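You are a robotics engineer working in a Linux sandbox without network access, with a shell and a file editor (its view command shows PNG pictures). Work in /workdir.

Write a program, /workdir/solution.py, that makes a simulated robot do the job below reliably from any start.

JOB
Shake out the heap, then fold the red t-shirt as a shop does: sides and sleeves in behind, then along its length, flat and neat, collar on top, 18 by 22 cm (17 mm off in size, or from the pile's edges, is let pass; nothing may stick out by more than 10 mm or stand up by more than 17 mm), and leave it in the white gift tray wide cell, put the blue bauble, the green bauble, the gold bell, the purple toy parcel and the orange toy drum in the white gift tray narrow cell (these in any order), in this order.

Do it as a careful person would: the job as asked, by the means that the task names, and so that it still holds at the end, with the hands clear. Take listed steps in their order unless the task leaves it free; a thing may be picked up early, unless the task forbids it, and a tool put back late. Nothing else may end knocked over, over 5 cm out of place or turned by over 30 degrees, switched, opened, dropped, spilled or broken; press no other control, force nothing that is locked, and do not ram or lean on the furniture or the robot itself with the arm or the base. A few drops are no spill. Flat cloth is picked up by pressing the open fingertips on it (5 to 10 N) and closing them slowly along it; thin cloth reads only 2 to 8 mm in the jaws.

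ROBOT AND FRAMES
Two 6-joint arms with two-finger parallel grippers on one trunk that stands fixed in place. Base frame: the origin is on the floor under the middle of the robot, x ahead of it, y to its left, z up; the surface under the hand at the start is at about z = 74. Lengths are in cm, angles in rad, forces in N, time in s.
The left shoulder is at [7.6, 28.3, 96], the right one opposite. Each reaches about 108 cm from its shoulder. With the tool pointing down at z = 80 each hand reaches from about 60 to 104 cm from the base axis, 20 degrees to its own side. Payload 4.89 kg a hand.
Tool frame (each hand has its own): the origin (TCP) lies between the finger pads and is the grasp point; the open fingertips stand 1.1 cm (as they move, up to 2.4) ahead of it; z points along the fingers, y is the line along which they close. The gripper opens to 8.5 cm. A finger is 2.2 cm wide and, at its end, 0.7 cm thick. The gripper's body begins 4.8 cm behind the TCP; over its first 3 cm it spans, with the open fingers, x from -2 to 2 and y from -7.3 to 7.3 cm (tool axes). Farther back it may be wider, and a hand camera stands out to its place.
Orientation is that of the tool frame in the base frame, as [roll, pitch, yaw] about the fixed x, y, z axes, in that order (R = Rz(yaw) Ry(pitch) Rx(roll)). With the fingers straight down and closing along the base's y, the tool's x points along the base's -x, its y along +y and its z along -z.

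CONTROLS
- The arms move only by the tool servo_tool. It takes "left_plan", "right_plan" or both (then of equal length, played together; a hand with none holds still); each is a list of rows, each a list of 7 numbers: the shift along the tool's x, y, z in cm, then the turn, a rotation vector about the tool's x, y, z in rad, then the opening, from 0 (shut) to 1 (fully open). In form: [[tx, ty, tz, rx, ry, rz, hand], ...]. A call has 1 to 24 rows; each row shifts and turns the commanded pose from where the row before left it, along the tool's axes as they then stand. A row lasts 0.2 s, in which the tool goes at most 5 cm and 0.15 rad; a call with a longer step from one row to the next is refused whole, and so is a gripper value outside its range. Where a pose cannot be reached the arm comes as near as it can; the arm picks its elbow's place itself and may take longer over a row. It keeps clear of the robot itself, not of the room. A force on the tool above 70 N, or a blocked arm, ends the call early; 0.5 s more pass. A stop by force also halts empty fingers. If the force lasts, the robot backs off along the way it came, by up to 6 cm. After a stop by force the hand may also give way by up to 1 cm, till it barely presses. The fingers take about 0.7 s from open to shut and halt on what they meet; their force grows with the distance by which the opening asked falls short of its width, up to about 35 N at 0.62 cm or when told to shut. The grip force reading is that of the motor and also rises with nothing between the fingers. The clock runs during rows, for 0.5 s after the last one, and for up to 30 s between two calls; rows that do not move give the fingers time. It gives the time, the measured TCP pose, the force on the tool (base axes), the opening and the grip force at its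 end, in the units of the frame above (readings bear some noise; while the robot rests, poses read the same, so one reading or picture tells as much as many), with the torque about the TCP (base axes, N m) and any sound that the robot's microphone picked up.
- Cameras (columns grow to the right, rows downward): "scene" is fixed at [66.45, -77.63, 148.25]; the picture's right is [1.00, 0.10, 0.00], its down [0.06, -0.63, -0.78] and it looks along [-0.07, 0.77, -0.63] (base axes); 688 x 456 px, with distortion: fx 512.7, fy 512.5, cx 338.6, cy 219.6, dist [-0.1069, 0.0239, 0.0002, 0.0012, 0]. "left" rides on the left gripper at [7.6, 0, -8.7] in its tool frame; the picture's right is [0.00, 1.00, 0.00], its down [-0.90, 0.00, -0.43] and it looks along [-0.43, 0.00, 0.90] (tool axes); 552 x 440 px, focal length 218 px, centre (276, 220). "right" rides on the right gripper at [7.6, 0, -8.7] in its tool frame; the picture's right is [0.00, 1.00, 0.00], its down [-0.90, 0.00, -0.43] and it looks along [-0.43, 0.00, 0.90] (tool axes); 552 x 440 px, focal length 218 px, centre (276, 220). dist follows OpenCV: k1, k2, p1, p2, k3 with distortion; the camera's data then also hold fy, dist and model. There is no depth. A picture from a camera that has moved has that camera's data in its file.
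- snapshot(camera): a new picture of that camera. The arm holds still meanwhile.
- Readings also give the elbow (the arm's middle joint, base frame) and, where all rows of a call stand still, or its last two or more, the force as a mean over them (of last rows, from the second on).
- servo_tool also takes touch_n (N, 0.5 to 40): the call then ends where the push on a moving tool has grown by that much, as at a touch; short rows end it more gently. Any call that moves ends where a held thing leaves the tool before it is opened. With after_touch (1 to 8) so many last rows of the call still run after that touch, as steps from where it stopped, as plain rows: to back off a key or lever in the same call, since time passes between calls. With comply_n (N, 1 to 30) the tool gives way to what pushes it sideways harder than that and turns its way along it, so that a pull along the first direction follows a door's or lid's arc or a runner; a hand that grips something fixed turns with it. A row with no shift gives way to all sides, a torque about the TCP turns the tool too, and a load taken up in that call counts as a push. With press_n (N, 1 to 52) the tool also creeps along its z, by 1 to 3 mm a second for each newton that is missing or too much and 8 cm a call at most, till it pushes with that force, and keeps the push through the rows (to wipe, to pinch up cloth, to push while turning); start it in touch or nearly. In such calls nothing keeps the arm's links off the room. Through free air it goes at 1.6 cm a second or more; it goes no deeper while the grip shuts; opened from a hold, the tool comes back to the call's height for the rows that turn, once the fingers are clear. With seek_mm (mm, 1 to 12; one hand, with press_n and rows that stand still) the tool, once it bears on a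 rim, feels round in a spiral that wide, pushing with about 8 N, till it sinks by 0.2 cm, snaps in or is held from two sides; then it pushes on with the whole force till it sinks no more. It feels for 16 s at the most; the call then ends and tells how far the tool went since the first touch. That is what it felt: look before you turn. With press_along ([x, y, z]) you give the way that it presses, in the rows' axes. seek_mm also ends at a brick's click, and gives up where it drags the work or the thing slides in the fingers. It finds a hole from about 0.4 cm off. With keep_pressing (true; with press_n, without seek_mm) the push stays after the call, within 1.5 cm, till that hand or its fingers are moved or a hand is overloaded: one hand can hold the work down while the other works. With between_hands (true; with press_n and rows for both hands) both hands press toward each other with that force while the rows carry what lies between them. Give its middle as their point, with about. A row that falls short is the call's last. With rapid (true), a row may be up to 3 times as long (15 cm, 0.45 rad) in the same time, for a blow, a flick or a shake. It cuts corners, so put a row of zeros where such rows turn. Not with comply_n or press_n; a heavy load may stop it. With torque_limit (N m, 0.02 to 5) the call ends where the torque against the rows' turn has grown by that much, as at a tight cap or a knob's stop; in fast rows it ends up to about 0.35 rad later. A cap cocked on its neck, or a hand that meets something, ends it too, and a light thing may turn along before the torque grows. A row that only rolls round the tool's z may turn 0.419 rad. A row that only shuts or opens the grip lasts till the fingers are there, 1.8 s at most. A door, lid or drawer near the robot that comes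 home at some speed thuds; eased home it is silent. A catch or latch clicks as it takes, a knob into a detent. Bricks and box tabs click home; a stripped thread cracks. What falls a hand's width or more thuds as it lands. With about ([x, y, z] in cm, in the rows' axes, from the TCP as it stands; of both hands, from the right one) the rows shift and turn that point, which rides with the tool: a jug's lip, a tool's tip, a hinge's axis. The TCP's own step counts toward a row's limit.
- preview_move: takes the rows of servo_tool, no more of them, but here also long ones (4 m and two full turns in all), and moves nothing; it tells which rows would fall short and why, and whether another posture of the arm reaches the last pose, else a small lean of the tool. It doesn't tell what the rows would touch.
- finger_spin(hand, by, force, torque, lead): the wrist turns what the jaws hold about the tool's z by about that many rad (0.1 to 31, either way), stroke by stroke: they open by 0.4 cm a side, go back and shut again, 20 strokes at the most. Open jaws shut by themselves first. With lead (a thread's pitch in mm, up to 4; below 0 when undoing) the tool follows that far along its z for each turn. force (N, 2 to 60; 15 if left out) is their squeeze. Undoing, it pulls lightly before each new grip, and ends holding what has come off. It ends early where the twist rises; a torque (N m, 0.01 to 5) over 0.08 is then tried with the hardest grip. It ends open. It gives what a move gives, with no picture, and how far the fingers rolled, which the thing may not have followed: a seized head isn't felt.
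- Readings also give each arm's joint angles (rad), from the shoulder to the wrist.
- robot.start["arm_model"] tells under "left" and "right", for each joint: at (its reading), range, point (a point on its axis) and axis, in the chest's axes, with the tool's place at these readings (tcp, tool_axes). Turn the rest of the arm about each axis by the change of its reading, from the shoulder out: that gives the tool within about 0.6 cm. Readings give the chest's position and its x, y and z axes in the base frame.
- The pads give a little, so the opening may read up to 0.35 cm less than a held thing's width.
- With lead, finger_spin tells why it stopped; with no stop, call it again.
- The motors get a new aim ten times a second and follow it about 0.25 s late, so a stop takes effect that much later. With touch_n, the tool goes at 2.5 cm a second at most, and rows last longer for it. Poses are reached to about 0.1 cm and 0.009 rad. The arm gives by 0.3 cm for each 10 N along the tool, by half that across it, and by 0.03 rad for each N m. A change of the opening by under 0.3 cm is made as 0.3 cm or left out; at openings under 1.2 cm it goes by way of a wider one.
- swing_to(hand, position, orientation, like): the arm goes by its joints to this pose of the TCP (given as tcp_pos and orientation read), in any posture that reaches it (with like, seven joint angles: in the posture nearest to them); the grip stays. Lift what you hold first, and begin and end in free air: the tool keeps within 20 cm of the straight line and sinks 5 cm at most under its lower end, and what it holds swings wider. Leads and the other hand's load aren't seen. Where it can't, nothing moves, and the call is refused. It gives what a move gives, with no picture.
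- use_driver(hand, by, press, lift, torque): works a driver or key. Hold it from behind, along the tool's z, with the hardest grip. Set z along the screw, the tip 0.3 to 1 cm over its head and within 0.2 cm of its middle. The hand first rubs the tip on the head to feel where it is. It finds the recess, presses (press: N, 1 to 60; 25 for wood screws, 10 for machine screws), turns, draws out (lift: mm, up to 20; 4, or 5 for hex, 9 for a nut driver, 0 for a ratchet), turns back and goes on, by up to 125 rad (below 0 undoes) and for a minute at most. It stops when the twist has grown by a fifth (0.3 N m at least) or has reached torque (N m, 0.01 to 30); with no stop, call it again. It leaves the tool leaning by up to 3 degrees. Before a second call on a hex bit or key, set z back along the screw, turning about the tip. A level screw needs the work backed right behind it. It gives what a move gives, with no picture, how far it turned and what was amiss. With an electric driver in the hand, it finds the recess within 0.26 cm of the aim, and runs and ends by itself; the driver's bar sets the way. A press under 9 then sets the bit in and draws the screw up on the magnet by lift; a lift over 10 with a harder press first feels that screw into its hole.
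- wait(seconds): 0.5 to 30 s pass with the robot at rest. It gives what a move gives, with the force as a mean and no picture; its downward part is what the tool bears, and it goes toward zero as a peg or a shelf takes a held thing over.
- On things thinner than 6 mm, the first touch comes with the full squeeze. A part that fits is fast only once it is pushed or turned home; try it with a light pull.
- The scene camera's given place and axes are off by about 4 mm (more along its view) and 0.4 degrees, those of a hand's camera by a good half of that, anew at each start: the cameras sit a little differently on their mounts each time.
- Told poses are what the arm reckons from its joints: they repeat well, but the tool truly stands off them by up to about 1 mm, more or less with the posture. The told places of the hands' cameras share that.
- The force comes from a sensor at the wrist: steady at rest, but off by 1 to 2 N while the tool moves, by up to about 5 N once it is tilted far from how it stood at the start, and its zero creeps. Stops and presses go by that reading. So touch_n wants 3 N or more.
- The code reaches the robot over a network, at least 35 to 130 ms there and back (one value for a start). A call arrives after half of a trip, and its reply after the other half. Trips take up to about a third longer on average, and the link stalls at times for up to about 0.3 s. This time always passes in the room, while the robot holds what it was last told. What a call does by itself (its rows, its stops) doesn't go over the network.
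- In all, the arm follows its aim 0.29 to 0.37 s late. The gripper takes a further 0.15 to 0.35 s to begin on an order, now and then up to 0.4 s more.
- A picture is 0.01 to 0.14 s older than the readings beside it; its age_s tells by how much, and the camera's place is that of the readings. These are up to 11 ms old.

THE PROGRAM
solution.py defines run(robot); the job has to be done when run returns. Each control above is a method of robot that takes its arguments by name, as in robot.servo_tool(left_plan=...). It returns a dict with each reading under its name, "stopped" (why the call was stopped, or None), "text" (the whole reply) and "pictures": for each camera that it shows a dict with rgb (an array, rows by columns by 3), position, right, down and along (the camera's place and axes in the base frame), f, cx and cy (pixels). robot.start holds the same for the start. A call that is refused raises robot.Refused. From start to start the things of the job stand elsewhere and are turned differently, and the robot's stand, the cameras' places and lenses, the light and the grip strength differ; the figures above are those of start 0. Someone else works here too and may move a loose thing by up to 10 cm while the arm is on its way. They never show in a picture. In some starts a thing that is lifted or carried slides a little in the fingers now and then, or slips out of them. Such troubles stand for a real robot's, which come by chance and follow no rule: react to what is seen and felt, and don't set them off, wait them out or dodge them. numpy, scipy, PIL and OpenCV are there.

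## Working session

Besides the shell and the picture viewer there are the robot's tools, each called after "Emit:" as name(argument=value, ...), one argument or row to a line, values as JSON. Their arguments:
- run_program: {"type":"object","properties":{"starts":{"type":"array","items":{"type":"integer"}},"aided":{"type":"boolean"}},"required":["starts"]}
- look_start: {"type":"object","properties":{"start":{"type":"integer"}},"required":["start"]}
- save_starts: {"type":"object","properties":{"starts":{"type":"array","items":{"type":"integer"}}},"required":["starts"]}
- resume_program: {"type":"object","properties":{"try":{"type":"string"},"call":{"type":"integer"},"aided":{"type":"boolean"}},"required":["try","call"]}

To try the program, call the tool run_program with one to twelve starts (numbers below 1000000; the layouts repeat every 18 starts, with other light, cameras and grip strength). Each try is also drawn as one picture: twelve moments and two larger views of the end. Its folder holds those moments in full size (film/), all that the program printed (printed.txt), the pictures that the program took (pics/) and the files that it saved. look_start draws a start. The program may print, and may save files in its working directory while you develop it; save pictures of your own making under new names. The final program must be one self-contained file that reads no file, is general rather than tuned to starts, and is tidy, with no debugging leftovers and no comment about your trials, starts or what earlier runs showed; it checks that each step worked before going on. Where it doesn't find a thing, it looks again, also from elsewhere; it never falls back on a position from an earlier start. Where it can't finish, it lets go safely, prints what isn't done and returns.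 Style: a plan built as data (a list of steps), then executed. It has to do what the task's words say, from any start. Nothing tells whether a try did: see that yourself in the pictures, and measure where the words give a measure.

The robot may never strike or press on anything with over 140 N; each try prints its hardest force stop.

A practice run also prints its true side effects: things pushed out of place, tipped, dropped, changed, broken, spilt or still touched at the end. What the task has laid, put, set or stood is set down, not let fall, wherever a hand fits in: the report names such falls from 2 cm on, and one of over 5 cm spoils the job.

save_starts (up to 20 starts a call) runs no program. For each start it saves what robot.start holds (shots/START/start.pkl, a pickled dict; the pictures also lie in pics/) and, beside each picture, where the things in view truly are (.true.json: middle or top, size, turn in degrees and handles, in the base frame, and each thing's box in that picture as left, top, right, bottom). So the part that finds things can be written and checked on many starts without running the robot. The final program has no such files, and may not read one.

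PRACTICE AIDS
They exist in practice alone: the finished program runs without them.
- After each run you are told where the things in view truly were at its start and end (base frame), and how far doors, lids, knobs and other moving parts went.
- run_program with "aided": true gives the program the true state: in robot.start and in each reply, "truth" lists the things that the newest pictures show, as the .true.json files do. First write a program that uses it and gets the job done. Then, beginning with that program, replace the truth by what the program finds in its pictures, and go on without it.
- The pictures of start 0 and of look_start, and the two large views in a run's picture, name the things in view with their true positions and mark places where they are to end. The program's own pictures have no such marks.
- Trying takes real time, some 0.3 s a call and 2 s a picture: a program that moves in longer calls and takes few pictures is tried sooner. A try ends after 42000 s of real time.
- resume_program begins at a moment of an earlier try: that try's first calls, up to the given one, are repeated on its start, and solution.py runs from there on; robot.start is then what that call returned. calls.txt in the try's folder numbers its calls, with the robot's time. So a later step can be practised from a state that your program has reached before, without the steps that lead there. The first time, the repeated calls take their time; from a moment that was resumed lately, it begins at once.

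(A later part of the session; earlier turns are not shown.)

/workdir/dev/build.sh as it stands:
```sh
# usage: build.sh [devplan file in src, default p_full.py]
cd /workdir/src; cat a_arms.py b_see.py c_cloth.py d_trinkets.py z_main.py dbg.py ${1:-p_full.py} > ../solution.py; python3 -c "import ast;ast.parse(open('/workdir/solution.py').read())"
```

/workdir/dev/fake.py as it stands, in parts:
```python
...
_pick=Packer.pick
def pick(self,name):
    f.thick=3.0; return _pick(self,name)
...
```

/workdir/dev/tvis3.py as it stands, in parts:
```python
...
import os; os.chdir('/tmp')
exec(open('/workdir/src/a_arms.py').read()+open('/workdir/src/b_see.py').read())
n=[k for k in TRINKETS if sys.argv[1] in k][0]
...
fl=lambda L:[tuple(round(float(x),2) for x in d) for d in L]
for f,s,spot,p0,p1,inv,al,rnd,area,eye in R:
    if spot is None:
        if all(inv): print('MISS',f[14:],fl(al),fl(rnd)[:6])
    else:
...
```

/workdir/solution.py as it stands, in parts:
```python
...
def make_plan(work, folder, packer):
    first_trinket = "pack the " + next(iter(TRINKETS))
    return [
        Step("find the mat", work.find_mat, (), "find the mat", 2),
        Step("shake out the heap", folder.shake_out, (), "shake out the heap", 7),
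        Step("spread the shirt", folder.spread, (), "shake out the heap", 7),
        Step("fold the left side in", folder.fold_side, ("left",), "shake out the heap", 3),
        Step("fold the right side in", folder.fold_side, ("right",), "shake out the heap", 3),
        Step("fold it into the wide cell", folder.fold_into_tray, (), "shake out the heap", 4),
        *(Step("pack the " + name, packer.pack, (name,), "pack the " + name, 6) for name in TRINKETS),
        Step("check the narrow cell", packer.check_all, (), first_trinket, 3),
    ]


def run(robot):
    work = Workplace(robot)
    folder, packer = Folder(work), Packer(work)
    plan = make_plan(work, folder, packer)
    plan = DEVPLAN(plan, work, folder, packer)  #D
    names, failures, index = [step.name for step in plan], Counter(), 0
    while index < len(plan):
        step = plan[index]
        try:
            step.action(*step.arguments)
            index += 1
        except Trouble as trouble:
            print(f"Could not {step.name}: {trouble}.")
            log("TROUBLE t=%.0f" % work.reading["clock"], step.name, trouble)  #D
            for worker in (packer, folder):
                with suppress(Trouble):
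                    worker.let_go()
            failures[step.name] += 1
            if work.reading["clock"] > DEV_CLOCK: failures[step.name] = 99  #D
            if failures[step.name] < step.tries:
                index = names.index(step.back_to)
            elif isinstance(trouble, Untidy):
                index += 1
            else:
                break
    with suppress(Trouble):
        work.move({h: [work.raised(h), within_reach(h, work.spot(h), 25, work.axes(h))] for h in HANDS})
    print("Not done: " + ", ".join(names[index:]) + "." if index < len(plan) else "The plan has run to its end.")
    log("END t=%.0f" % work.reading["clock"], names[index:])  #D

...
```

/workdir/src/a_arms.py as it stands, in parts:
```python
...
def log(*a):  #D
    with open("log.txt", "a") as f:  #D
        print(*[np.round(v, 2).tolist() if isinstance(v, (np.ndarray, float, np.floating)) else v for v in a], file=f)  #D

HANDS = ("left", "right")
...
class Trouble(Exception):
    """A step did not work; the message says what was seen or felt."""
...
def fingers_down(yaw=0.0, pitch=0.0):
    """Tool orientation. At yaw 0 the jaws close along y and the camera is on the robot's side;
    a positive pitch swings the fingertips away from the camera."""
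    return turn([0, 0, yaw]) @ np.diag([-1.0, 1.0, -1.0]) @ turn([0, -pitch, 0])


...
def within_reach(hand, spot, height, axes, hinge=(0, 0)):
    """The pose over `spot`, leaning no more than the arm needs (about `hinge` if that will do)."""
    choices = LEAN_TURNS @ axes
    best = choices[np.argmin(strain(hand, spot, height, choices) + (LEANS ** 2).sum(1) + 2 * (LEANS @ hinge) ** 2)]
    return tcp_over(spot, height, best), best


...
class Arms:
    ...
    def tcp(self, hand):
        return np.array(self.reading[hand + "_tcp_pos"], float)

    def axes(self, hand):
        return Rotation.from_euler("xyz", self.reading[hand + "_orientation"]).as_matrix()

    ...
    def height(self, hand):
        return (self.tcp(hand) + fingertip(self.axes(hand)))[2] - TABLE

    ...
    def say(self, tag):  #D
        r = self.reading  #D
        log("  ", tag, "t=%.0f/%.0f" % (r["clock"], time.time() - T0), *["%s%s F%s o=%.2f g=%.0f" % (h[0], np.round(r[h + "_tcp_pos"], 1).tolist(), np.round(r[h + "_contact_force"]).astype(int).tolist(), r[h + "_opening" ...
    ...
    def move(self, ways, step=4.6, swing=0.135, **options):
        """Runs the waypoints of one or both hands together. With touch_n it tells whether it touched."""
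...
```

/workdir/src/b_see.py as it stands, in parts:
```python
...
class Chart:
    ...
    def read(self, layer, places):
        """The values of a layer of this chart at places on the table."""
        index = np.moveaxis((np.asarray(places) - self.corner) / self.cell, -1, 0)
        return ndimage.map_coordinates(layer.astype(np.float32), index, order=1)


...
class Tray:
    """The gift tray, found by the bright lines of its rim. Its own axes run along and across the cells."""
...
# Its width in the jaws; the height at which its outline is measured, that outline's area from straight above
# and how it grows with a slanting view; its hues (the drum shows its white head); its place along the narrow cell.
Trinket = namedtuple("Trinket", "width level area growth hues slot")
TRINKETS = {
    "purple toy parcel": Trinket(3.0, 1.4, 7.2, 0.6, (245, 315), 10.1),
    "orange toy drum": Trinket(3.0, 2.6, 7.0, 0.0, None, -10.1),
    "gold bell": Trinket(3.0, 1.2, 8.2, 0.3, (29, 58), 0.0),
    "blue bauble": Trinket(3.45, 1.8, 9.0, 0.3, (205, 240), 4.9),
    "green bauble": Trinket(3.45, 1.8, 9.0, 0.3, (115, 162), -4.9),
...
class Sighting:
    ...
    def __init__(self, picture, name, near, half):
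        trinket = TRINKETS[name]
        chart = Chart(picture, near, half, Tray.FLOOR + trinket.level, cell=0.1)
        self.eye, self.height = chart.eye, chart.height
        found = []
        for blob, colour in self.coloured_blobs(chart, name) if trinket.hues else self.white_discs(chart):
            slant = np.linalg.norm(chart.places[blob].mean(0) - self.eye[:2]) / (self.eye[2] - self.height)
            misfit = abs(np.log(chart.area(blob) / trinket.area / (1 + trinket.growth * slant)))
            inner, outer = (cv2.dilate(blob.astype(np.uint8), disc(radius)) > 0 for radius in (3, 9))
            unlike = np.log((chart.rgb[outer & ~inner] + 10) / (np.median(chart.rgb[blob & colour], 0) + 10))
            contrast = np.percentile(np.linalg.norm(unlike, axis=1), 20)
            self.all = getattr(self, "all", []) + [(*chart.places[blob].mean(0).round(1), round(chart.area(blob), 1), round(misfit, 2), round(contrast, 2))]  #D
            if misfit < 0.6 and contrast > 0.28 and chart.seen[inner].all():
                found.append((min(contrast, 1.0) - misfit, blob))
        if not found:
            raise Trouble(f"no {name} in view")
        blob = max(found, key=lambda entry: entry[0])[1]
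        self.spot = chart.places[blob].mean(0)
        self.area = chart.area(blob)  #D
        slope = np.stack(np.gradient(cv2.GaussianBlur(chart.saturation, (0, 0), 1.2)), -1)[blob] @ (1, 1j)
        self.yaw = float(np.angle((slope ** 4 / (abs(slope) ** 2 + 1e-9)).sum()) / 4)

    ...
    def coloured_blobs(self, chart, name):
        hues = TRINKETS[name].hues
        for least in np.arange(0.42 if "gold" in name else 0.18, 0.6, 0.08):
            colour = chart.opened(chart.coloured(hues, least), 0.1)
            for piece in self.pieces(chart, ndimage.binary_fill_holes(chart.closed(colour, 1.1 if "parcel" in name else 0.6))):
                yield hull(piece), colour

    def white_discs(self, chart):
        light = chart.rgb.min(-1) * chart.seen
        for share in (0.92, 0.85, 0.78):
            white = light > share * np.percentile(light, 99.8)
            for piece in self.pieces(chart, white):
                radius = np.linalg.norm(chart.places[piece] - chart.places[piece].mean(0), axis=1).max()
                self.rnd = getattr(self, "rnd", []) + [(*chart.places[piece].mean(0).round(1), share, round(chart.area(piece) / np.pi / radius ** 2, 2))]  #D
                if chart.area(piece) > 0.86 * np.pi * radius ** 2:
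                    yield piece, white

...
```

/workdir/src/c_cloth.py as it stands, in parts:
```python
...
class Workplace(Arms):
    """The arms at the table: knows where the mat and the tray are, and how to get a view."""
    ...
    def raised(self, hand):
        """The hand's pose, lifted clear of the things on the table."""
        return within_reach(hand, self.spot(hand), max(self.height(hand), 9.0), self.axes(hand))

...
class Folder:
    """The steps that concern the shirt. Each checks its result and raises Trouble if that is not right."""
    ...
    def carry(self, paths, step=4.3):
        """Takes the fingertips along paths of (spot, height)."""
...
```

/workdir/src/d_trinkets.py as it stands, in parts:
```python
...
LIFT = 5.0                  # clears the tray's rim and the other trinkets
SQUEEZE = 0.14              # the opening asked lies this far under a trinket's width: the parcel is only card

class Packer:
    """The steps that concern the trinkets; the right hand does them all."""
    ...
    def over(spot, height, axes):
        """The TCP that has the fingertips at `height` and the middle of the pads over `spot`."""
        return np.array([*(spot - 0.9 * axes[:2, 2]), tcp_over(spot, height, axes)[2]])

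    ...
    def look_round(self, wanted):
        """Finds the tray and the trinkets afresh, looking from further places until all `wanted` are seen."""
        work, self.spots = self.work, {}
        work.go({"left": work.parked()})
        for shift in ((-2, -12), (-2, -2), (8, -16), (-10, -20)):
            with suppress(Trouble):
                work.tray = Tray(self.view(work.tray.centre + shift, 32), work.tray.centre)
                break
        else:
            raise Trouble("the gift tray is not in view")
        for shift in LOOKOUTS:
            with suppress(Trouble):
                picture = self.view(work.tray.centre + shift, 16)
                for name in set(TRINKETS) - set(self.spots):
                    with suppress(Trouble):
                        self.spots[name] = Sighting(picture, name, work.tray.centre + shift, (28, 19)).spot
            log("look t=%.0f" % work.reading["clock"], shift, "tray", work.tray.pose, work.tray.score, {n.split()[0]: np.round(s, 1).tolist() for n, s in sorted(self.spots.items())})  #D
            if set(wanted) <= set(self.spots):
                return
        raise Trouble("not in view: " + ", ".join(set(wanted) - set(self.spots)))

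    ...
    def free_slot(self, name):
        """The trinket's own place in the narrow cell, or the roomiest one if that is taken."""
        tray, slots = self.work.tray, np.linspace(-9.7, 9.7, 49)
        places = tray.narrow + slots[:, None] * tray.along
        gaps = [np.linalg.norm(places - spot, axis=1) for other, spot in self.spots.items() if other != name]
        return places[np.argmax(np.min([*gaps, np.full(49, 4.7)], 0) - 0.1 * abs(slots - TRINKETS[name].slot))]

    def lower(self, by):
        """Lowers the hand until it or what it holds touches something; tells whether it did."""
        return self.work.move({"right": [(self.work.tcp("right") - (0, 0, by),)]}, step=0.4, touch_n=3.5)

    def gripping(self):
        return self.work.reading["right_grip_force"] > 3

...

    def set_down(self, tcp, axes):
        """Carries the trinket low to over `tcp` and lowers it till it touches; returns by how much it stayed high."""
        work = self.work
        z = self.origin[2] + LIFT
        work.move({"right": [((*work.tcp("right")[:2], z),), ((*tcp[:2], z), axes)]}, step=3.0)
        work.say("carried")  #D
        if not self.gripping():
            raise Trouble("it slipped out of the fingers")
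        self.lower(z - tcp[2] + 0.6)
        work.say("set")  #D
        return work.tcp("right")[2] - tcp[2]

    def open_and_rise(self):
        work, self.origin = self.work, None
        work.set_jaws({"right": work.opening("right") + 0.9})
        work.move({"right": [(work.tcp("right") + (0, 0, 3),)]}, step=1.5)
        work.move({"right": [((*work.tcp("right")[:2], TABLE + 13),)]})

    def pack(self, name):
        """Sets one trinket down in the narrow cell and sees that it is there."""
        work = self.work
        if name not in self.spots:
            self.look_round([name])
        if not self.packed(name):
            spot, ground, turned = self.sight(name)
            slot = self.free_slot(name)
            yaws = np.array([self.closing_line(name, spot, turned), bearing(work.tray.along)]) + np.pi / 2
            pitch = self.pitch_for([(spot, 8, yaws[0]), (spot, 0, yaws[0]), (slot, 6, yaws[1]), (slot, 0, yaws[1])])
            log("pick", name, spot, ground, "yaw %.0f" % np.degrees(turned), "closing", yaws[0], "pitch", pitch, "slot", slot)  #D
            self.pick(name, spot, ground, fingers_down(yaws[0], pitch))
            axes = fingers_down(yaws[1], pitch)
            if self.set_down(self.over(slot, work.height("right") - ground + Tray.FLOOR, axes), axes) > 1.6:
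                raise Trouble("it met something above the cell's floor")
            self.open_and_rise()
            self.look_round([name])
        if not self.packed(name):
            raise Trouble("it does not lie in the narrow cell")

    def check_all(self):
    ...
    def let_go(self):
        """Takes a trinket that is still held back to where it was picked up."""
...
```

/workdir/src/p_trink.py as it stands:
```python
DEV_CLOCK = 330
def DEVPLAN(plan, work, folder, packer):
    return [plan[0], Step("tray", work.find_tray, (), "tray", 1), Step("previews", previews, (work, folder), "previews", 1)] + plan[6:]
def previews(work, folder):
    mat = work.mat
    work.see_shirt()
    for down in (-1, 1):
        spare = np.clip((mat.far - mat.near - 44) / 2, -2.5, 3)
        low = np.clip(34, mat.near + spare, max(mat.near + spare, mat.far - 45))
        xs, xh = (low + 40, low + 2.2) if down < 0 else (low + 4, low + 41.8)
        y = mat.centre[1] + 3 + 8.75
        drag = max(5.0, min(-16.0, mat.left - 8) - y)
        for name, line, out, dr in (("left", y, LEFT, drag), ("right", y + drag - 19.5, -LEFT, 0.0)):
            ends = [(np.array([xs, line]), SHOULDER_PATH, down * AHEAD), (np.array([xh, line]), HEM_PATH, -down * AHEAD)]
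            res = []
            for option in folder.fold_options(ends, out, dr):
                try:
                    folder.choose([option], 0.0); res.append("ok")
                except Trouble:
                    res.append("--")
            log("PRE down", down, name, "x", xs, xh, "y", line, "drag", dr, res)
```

```bash
cd /workdir; python3 - <<'E'
s=open('src/b_see.py').read()
s=s.replace('''# and how it grows with a slanting view; its hues (the drum shows its white head); its place along the narrow cell.''','''# and how it grows with a slanting view; its hues; and its place along the narrow cell.''')
s=s.replace("Trinket(3.0, 2.6, 7.0, 0.0, None, -10.1)","Trinket(3.0, 2.6, 7.0, 0.0, (10, 28), -10.1)")
s=s.replace("for blob, colour in self.coloured_blobs(chart, name) if trinket.hues else self.white_discs(chart):",
 "for blob, colour in list(self.white_discs(chart) if \"drum\" in name else ()) or self.coloured_blobs(chart, name):")
s=s.replace('0.42 if "gold" in name else 0.18','0.42 if hues[1] < 60 else 0.18')
s=s.replace("0.86 * np.pi * radius","0.9 * np.pi * radius")
s=s.replace('''    def white_discs(self, chart):
''','''    def white_discs(self, chart):
        """An upright drum shows little but its round white head."""
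''')
open('src/b_see.py','w').write(s)
s=open('dev/tvis3.py').read()
s=s.replace('''for f,s,spot,p0,p1,inv,al,rnd,area,eye in R:
    if spot is None:
        if all(inv): print''','''last0={};first1={}
for f,s,spot,p0,p1,*_ in R:
    k=f.split('/')[3]
    if spot is not None and np.linalg.norm(spot-p0[:2])<1.5: last0[k]=f
    if spot is not None and np.linalg.norm(spot-p1[:2])<1.5: first1.setdefault(k,f)
for f,s,spot,p0,p1,inv,al,rnd,area,eye in R:
    k=f.split('/')[3]
    if spot is None:
        if (inv[0] and f<last0.get(k,'z')) or (inv[1] and f>first1.get(k,'z')): print''')
open('dev/tvis3.py','w').write(s)
E
for n in drum bell parcel blue green; do echo == $n; python3 dev/tvis3.py $n '024_*' '025_*' | cut -c1-200 | tail -14; done
```

```text
== drum
189 109
[[-0.06 -0.45  6.64  0.49  0.97]
 [-0.02 -0.26  6.79  0.59  0.97]
 [ 0.2  -0.04  7.02  1.2   0.99]
 [ 0.38  0.26  7.19  1.88  1.  ]
 [ 0.4   0.29  7.28  1.9   1.  ]]
== bell
189 125
[[-0.1  -0.68  5.25  0.61  0.  ]
 [ 0.03 -0.64  5.43  0.66  0.  ]
 [ 0.53 -0.13  7.81  0.89  0.  ]
 [ 0.79  0.21 10.39  1.15  0.  ]
 [ 0.87  0.27 11.43  1.21  0.  ]]
== parcel
FAR 025_start23/pics/183_right.png [62.5  8.8] [29.8 25.5 75.8] [60.7  8.6 75.8] [(62.2, 8.8, 17.9, 0.44, 0.47), (62.1, 8.8, 16.8, 0.38, 0.5), (62.1, 8.8, 15.6, 0.31, 0.56), (62.5, 8.8, 12.3, 0.07, 0.
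MISS 025_start30/pics/347_right.png [(74.8, 8.7, 6.5, 0.6, 0.32), (74.8, 8.7, 6.4, 0.62, 0.32), (74.8, 8.7, 6.0, 0.69, 0.32), (74.8, 8.6, 5.7, 0.74, 0.32)] []
FAR 025_start34/pics/174_right.png [67.3 -1.7] [37.4 23.5 75.8] [65.7 -1.4 75.8] [(67.2, -1.7, 17.1, 0.43, 0.48), (67.2, -1.8, 16.3, 0.39, 0.51), (67.2, -1.8, 15.3, 0.33, 0.53), (67.3, -1.7, 13.5, 0.2
189 98
[[-0.66 -0.23  7.11  0.32  0.  ]
 [-0.51 -0.11  7.81  0.43  0.  ]
 [ 0.01  0.21  9.07  0.47  0.  ]
 [ 0.32  0.43 11.75  0.61  0.  ]
 [ 0.39  0.45 14.22  0.65  0.  ]]
== blue
MISS 025_start23/pics/186_right.png [(56.8, 8.5, 13.3, 0.04, 0.8), (56.8, 8.5, 12.7, 0.01, 0.81), (56.9, 8.5, 11.8, 0.08, 0.76), (56.9, 8.5, 11.0, 0.15, 0.73), (57.0, 8.5, 10.0, 0.24, 0.72), (57.1, 8.
189 106
[[-0.18 -0.26  7.99  0.68  0.  ]
 [-0.13 -0.22  8.95  0.7   0.  ]
 [ 0.03  0.02 10.26  0.97  0.  ]
 [ 0.25  0.28 11.94  1.06  0.  ]
 [ 0.28  0.35 12.19  2.71  0.  ]]
== green
189 111
[[-0.34 -0.27  6.94  0.36  0.  ]
 [-0.22 -0.24  7.49  0.48  0.  ]
 [ 0.07  0.03  9.74  0.71  0.  ]
 [ 0.46  0.23 11.1   0.89  0.  ]
 [ 0.56  0.28 11.24  0.92  0.  ]]
```

```bash
cd /workdir; python3 - <<'E'
s=open('src/b_see.py').read()
s=s.replace("Trinket(3.0, 1.2, 8.2, 0.3,","Trinket(3.0, 1.2, 7.0, 0.4,")
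open('src/b_see.py','w').write(s)
s=open('src/d_trinkets.py').read()
s=s.replace("SQUEEZE = 0.14   ","SQUEEZE = 0.2    ")
s=s.replace("np.linspace(-9.7, 9.7, 49)","np.linspace(-10.1, 10.1, 102)")
s=s.replace("np.full(49, 4.7)","np.full(len(slots), 4.6)")
s=s.replace('["right_grip_force"] > 3','["right_grip_force"] > 2')
s=s.replace('''        work.say("carried")  #D
        if not self.gripping():
            raise Trouble("it slipped out of the fingers")
        self.lower(''','''        work.say("carried")  #D
        self.lower(''')
s=s.replace('''            axes = fingers_down(yaws[1], pitch)
            if self.set_down(self.over(slot, work.height("right") - ground + Tray.FLOOR, axes), axes) > 1.6:
                raise Trouble("it met something above the cell's floor")
''','''            axes = fingers_down(yaws[1], pitch)
            goal = self.over(slot, work.height("right") - ground + Tray.FLOOR, axes)
            self.carry(goal, axes)
            if not self.gripping():
                raise Trouble("it slipped out of the fingers")
            if self.set_down(goal) > 1.6:
                raise Trouble("it met something above the cell's floor")
''')
a=s.index("    def set_down(self, tcp, axes):"); b=s.index("    def open_and_rise")
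s=s[:a]+'''    def carry(self, tcp, axes):
        """Lifts the trinket no higher than need be and takes it to over `tcp`."""
        work = self.work
        z = self.origin[2] + LIFT
        work.move({"right": [((*work.tcp("right")[:2], z),), ((*tcp[:2], z), axes)]}, step=3.0)
        work.say("carried")  #D

    def set_down(self, tcp):
        """Lowers the trinket till it touches; returns by how much the hand stayed above `tcp`."""
        self.lower(self.work.tcp("right")[2] - tcp[2] + 0.6)
        self.work.say("set")  #D
        return self.work.tcp("right")[2] - tcp[2]

'''+s[b:]
s=s.replace('''                with suppress(Trouble):
                    self.set_down(self.origin, self.work.axes("right"))
''','''                with suppress(Trouble):
                    self.carry(self.origin, self.work.axes("right"))
                    self.set_down(self.origin)
''')
open('src/d_trinkets.py','w').write(s)
E
cat > src/z_main.py <<'E'


# ------------------------------------------------------------------ the plan

# After a failure the plan goes on from the step named in `back_to`; that may happen `retries` times.
# When only two retries are left, an untidy result is kept rather than undone.
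Step = namedtuple("Step", "name action arguments back_to retries")


def make_plan(work, folder, packer):
    shake_out, first_trinket = "shake out the heap", "pack the " + next(iter(TRINKETS))
    return [
        Step("find the mat", work.find_mat, (), "find the mat", 1),
        Step(shake_out, folder.shake_out, (), shake_out, 8),
        Step("spread the shirt", folder.spread, (), shake_out, 8),
        Step("fold the left side in", folder.fold_side, ("left",), shake_out, 8),
        Step("fold the right side in", folder.fold_side, ("right",), shake_out, 8),
        Step("fold it into the wide cell", folder.fold_into_tray, (), shake_out, 8),
        *(Step("pack the " + name, packer.pack, (name,), "pack the " + name, 6) for name in TRINKETS),
        Step("check the narrow cell", packer.check_all, (), first_trinket, 8),
    ]


def run(robot):
    work = Workplace(robot)
    folder, packer = Folder(work), Packer(work)
    plan = make_plan(work, folder, packer)
    plan = DEVPLAN(plan, work, folder, packer)  #D
    names, retried, index = [step.name for step in plan], Counter(), 0
    while index < len(plan):
        step = plan[index]
        try:
            step.action(*step.arguments)
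            index += 1
        except Trouble as trouble:
            print(f"Could not {step.name}: {trouble}.")
            log("TROUBLE t=%.0f" % work.reading["clock"], step.name, trouble)  #D
            for worker in (packer, folder):
                with suppress(Trouble):
                    worker.let_go()
            if work.reading["clock"] > DEV_CLOCK[step.back_to.startswith("pack")]: retried[step.back_to] = 99  #D
            if isinstance(trouble, Untidy) and retried[step.back_to] >= step.retries - 2:
                index += 1
            elif retried[step.back_to] < step.retries:
                retried[step.back_to] += 1
                index = names.index(step.back_to)
            else:
                break
    with suppress(Trouble):
        work.move({h: [work.raised(h), within_reach(h, work.spot(h), 25, work.axes(h))] for h in HANDS})
    print("Not done: " + ", ".join(names[index:]) + "." if index < len(plan) else "The plan has run to its end.")
    log("END t=%.0f" % work.reading["clock"], names[index:])  #D
E
cat > src/p_full.py <<'E'
DEV_CLOCK = (250, 800)
def DEVPLAN(plan, work, folder, packer):
    return plan
E
sed -i 's/^DEV_CLOCK = 330/DEV_CLOCK = (330, 330)/' src/p_trink.py
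bash dev/build.sh p_full.py; python3 dev/fake.py | tail -20; cat dev/T.py
```

```text
T={0: (56, 20.5), 2: (56, 20.5), 8: (56, 20.5), 9: (56, 20.5), 1: (56, 15.5), 4: (56, 15.5), 6: (56, 15.5), 3: (66, 20.5), 12: (66, 20.5), 5: (51, 20.5), 7: (51, 20.5), 10: (56, 25.5), 11: (51, 5.5), 15: (51, 5.5), 13: (66, 5.5), 14: (61, 15.5), 16: (56, 10.5), 17: (66, 10.5)}Traceback (most recent call last):
  File "/workdir/dev/fake.py", line 55, in <module>
    t=time.time(); run(f); print('calls',f.n,'cpu',time.time()-t)
                   ~~~^^^
  File "<string>", line 1208, in run
  File "<string>", line 1148, in pack
TypeError: pick() takes 2 positional arguments but 5 were given
```

```bash
cd /workdir; cat dev/fake.py
```

```text
"""dry run: ideal servo, pictures replayed from files; catches plain coding slips"""
import sys,os,pickle,glob,time,traceback
sys.path.insert(0,'/workdir/dev'); os.chdir('/tmp')
from tools import load
exec(open('/workdir/solution.py').read())
R='/workdir/runs/018_start12/pics/'
class Fake:
    class Refused(Exception): pass
    def __init__(s):
        s.start=pickle.load(open('/workdir/shots/12/start.pkl','rb')); s.r=dict(s.start); s.n=0; s.thick=0.3
        s.q={'right':[R+f'{n:03d}_right.png' for n in (3,6,8,36,52,67,81,91,101)],
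             'left':[R+'021_left.png',R+'002_left.png',sorted(glob.glob('/workdir/runs/022_start12/pics/*left.png'))[-7],sorted(glob.glob('/workdir/runs/022_start12/pics/*left.png'))[-1]]}
    def snapshot(s,camera):
        if camera=='scene': return {}
        q=s.q[camera]; return {'pictures':{camera:load(q.pop(0) if q else R+'002_left.png')}}
    def preview_move(s,**k):
        assert all(len(v)<=24 for v in k.values()) and len({len(v) for v in k.values()})==1
        return {'text':'fine'}
    def servo_tool(s,**k):
        r=s.r=dict(s.r); r['stopped']=None; s.n+=1
        assert len({len(v) for n,v in k.items() if 'plan' in n})==1
        for h in HANDS:
            rows=k.get(h+'_plan')
            if not rows: continue
            assert len(rows)<=24
            if 'touch_n' in k: rows=rows[:-2]; r['stopped']='as much as was asked'
            p=np.array(r[h+'_tcp_pos'],float); R=Rotation.from_euler('xyz',r[h+'_orientation']).as_matrix()
            for w in rows:
                m=3 if k.get('rapid') else 1
                assert np.linalg.norm(w[:3])<=5*m and np.linalg.norm(w[3:6])<=.15*m,w
                p=p+R@w[:3]; R=R@turn(w[3:6])
            r[h+'_tcp_pos']=p.tolist(); r[h+'_orientation']=Rotation.from_matrix(R).as_euler('xyz').tolist(); r[h+'_opening']=max(s.thick,rows[-1][6]*8.5)
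        r['clock']+=0.2*max(len(v) for n,v in k.items() if 'plan' in n)+0.6
        return r
open('log.txt','w')
f=Fake()
_pick=Packer.pick
def pick(self,name):
    f.thick=3.0; return _pick(self,name)
Packer.pick=pick
Sighting.crossed=lambda a,b:(a.spot,0.4)
_p=Packer.packed; seen=Counter()
def packed(self,name):
    _p(self,name); seen[name]+=1; return seen[name]>1
Packer.packed=packed
_S=Sighting.__init__
def S(self,picture,name,near,half):
    _S(self,load(R+'113_left.png' if 'green' not in name else R+'002_left.png'),name,(50,18),(20,20))
Sighting.__init__=S
STRIP_WIDTH=16.7
_D=Drape.__init__; TR=[-1,1,-1,1]
def D(self,shirt,line,trail):
    t=TR.pop(0); _D(self,shirt,np.array([75.4 if t<0 else 42.5,line[1]]),t*AHEAD)
Drape.__init__=D
t=time.time(); run(f); print('calls',f.n,'cpu',time.time()-t)
print(''.join(l[:210]+'\n' for l in open('log.txt').read().split('\n') if not l.startswith('   ')))
```

```bash
cd /workdir; python3 - <<'E'
s=open('dev/fake.py').read()
s=s.replace('''def pick(self,name):
    f.thick=3.0; return _pick(self,name)''','''def pick(self,name,*a):
    f.thick=3.0; return _pick(self,name,*a)
Packer.gripping=lambda s:True''')
open('dev/fake.py','w').write(s)
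s=open('src/z_main.py').read()
s=s.replace('''            if isinstance(trouble, Untidy) and retried''','''            if isinstance(trouble, Untidy) and DEV_PASS: index += 1; continue  #D
            if isinstance(trouble, Untidy) and retried''')
open('src/z_main.py','w').write(s)
E
cat > src/p_full.py <<'E'
DEV_CLOCK, DEV_PASS = (330, 800), True
def DEVPLAN(plan, work, folder, packer):
    return plan
E
sed -i 's/^DEV_CLOCK = (330, 330)/DEV_CLOCK, DEV_PASS = (330, 330), True/' src/p_trink.py
bash dev/build.sh p_full.py; python3 dev/fake.py | tail -40 | cut -c1-200
```

```text
The plan has run to its end.
calls 146 cpu 11.355684995651245
mat 41.4 80.8 -55.8 1.6 False
mat 41.3 85.5 -55.7 1.7 True
end [64.1, -13.1] [0.39, 0.92]
drape t=52 apart 51.23 trail -1 match 0.93 [3.74, -24.58, -11.27, 0.03, -0.35] flat False print 0.0 ['sleeves']
round sleeves 
drape t=77 apart 51.35 trail 1.0 match 0.94 [0.04, 9.35, 0.88, 0.01, -1.61] flat False print 0.0 ['hem', 'sleeves']
round sleeves turn
drape t=100 apart 51.27 trail -1.0 match 0.96 [-0.02, 10.41, 3.9, 0.06, -1.58] flat False print 19.12 ['hem', 'sleeves']
round hem 
drape t=128 apart 49.23 trail 1.0 match 0.94 [2.99, -43.42, 1.41, 0.1, -1.63] flat True print 67.2 ['hem', 'sleeves']
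lay len 43.43 collar err 0.31 widths 31.7 31.3 down [-1.0, 0.07] neck off -0.13 star v 11.04
fold t=144 left edge range 0.7 0.54 widths 27.5 30.7 24.0 24.2 23.8 neck to edge 7.92 len 43.4 0.36 star v 10.79
fold t=161 right edge range 0.7 0.57 widths 16.6 16.5 16.4 16.8 16.8 neck to edge 8.83 len 43.91 0.29 star v 10.56
tray [65.6, 20.6, -0.0] 0.7400000095367432 0.8199999928474426
tray again [66.3, 20.8, -0.0] 0.5099999904632568 1.0
tray [65.6, 20.6, -0.0] 0.7400000095367432 0.8399999737739563
pile t=202 len 22.1 width 18.43 widths 16.0 16.7 17.8 18.1 18.2 star u 0.11 axis [1.0, 0.06]
look t=209 (4, -10) tray [65.5, 20.6, 0.0] 0.7300000190734863 {'blue': [45.9, 11.8], 'gold': [46.8, 18.0], 'green': [45.7, 5.8], 'orange': [46.9, 29.8], 'purple': [46.4, 23.9]}
pick purple toy parcel [46.37, 23.89] 0.4 yaw 2 closing 1.61 pitch 0 slot [75.6, 8.68]
look t=231 (4, -10) tray [65.6, 20.6, -0.0] 0.7400000095367432 {'blue': [45.9, 11.8], 'gold': [46.8, 18.0], 'green': [45.7, 5.8], 'orange': [46.9, 29.8], 'purple': [46.4, 23.9]}
pick orange toy drum [46.85, 29.77] 0.4 yaw 2 closing 1.57 pitch 0 slot [55.5, 8.68]
look t=252 (4, -10) tray [65.5, 20.6, 0.0] 0.7300000190734863 {'blue': [45.9, 11.8], 'gold': [46.8, 18.0], 'green': [45.7, 5.8], 'orange': [46.9, 29.8], 'purple': [46.4, 23.9]}
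pick gold bell [46.79, 17.95] 0.4 yaw 11 closing 1.57 pitch 0 slot [65.4, 8.68]
look t=273 (4, -10) tray [65.6, 20.6, -0.0] 0.7400000095367432 {'blue': [45.9, 11.8], 'gold': [46.8, 18.0], 'green': [45.7, 5.8], 'orange': [46.9, 29.8], 'purple': [46.4, 23.9]}
pick blue bauble [45.9, 11.78] 0.4 yaw 31 closing 1.57 pitch 0 slot [70.5, 8.68]
look t=294 (4, -10) tray [65.5, 20.6, 0.0] 0.7300000190734863 {'blue': [45.9, 11.8], 'gold': [46.8, 18.0], 'green': [45.7, 5.8], 'orange': [46.9, 29.8], 'purple': [46.4, 23.9]}
pick green bauble [45.72, 5.78] 0.4 yaw 44 closing 1.57 pitch 0 slot [60.6, 8.68]
look t=314 (4, -10) tray [65.6, 20.6, -0.0] 0.7400000095367432 {'blue': [45.9, 11.8], 'gold': [46.8, 18.0], 'green': [45.7, 5.8], 'orange': [46.9, 29.8], 'purple': [46.4, 23.9]}
look t=317 (4, -10) tray [65.5, 20.6, 0.0] 0.7300000190734863 {'blue': [45.9, 11.8], 'gold': [46.8, 18.0], 'green': [45.7, 5.8], 'orange': [46.9, 29.8], 'purple': [46.4, 23.9]}
END t=318 []
```

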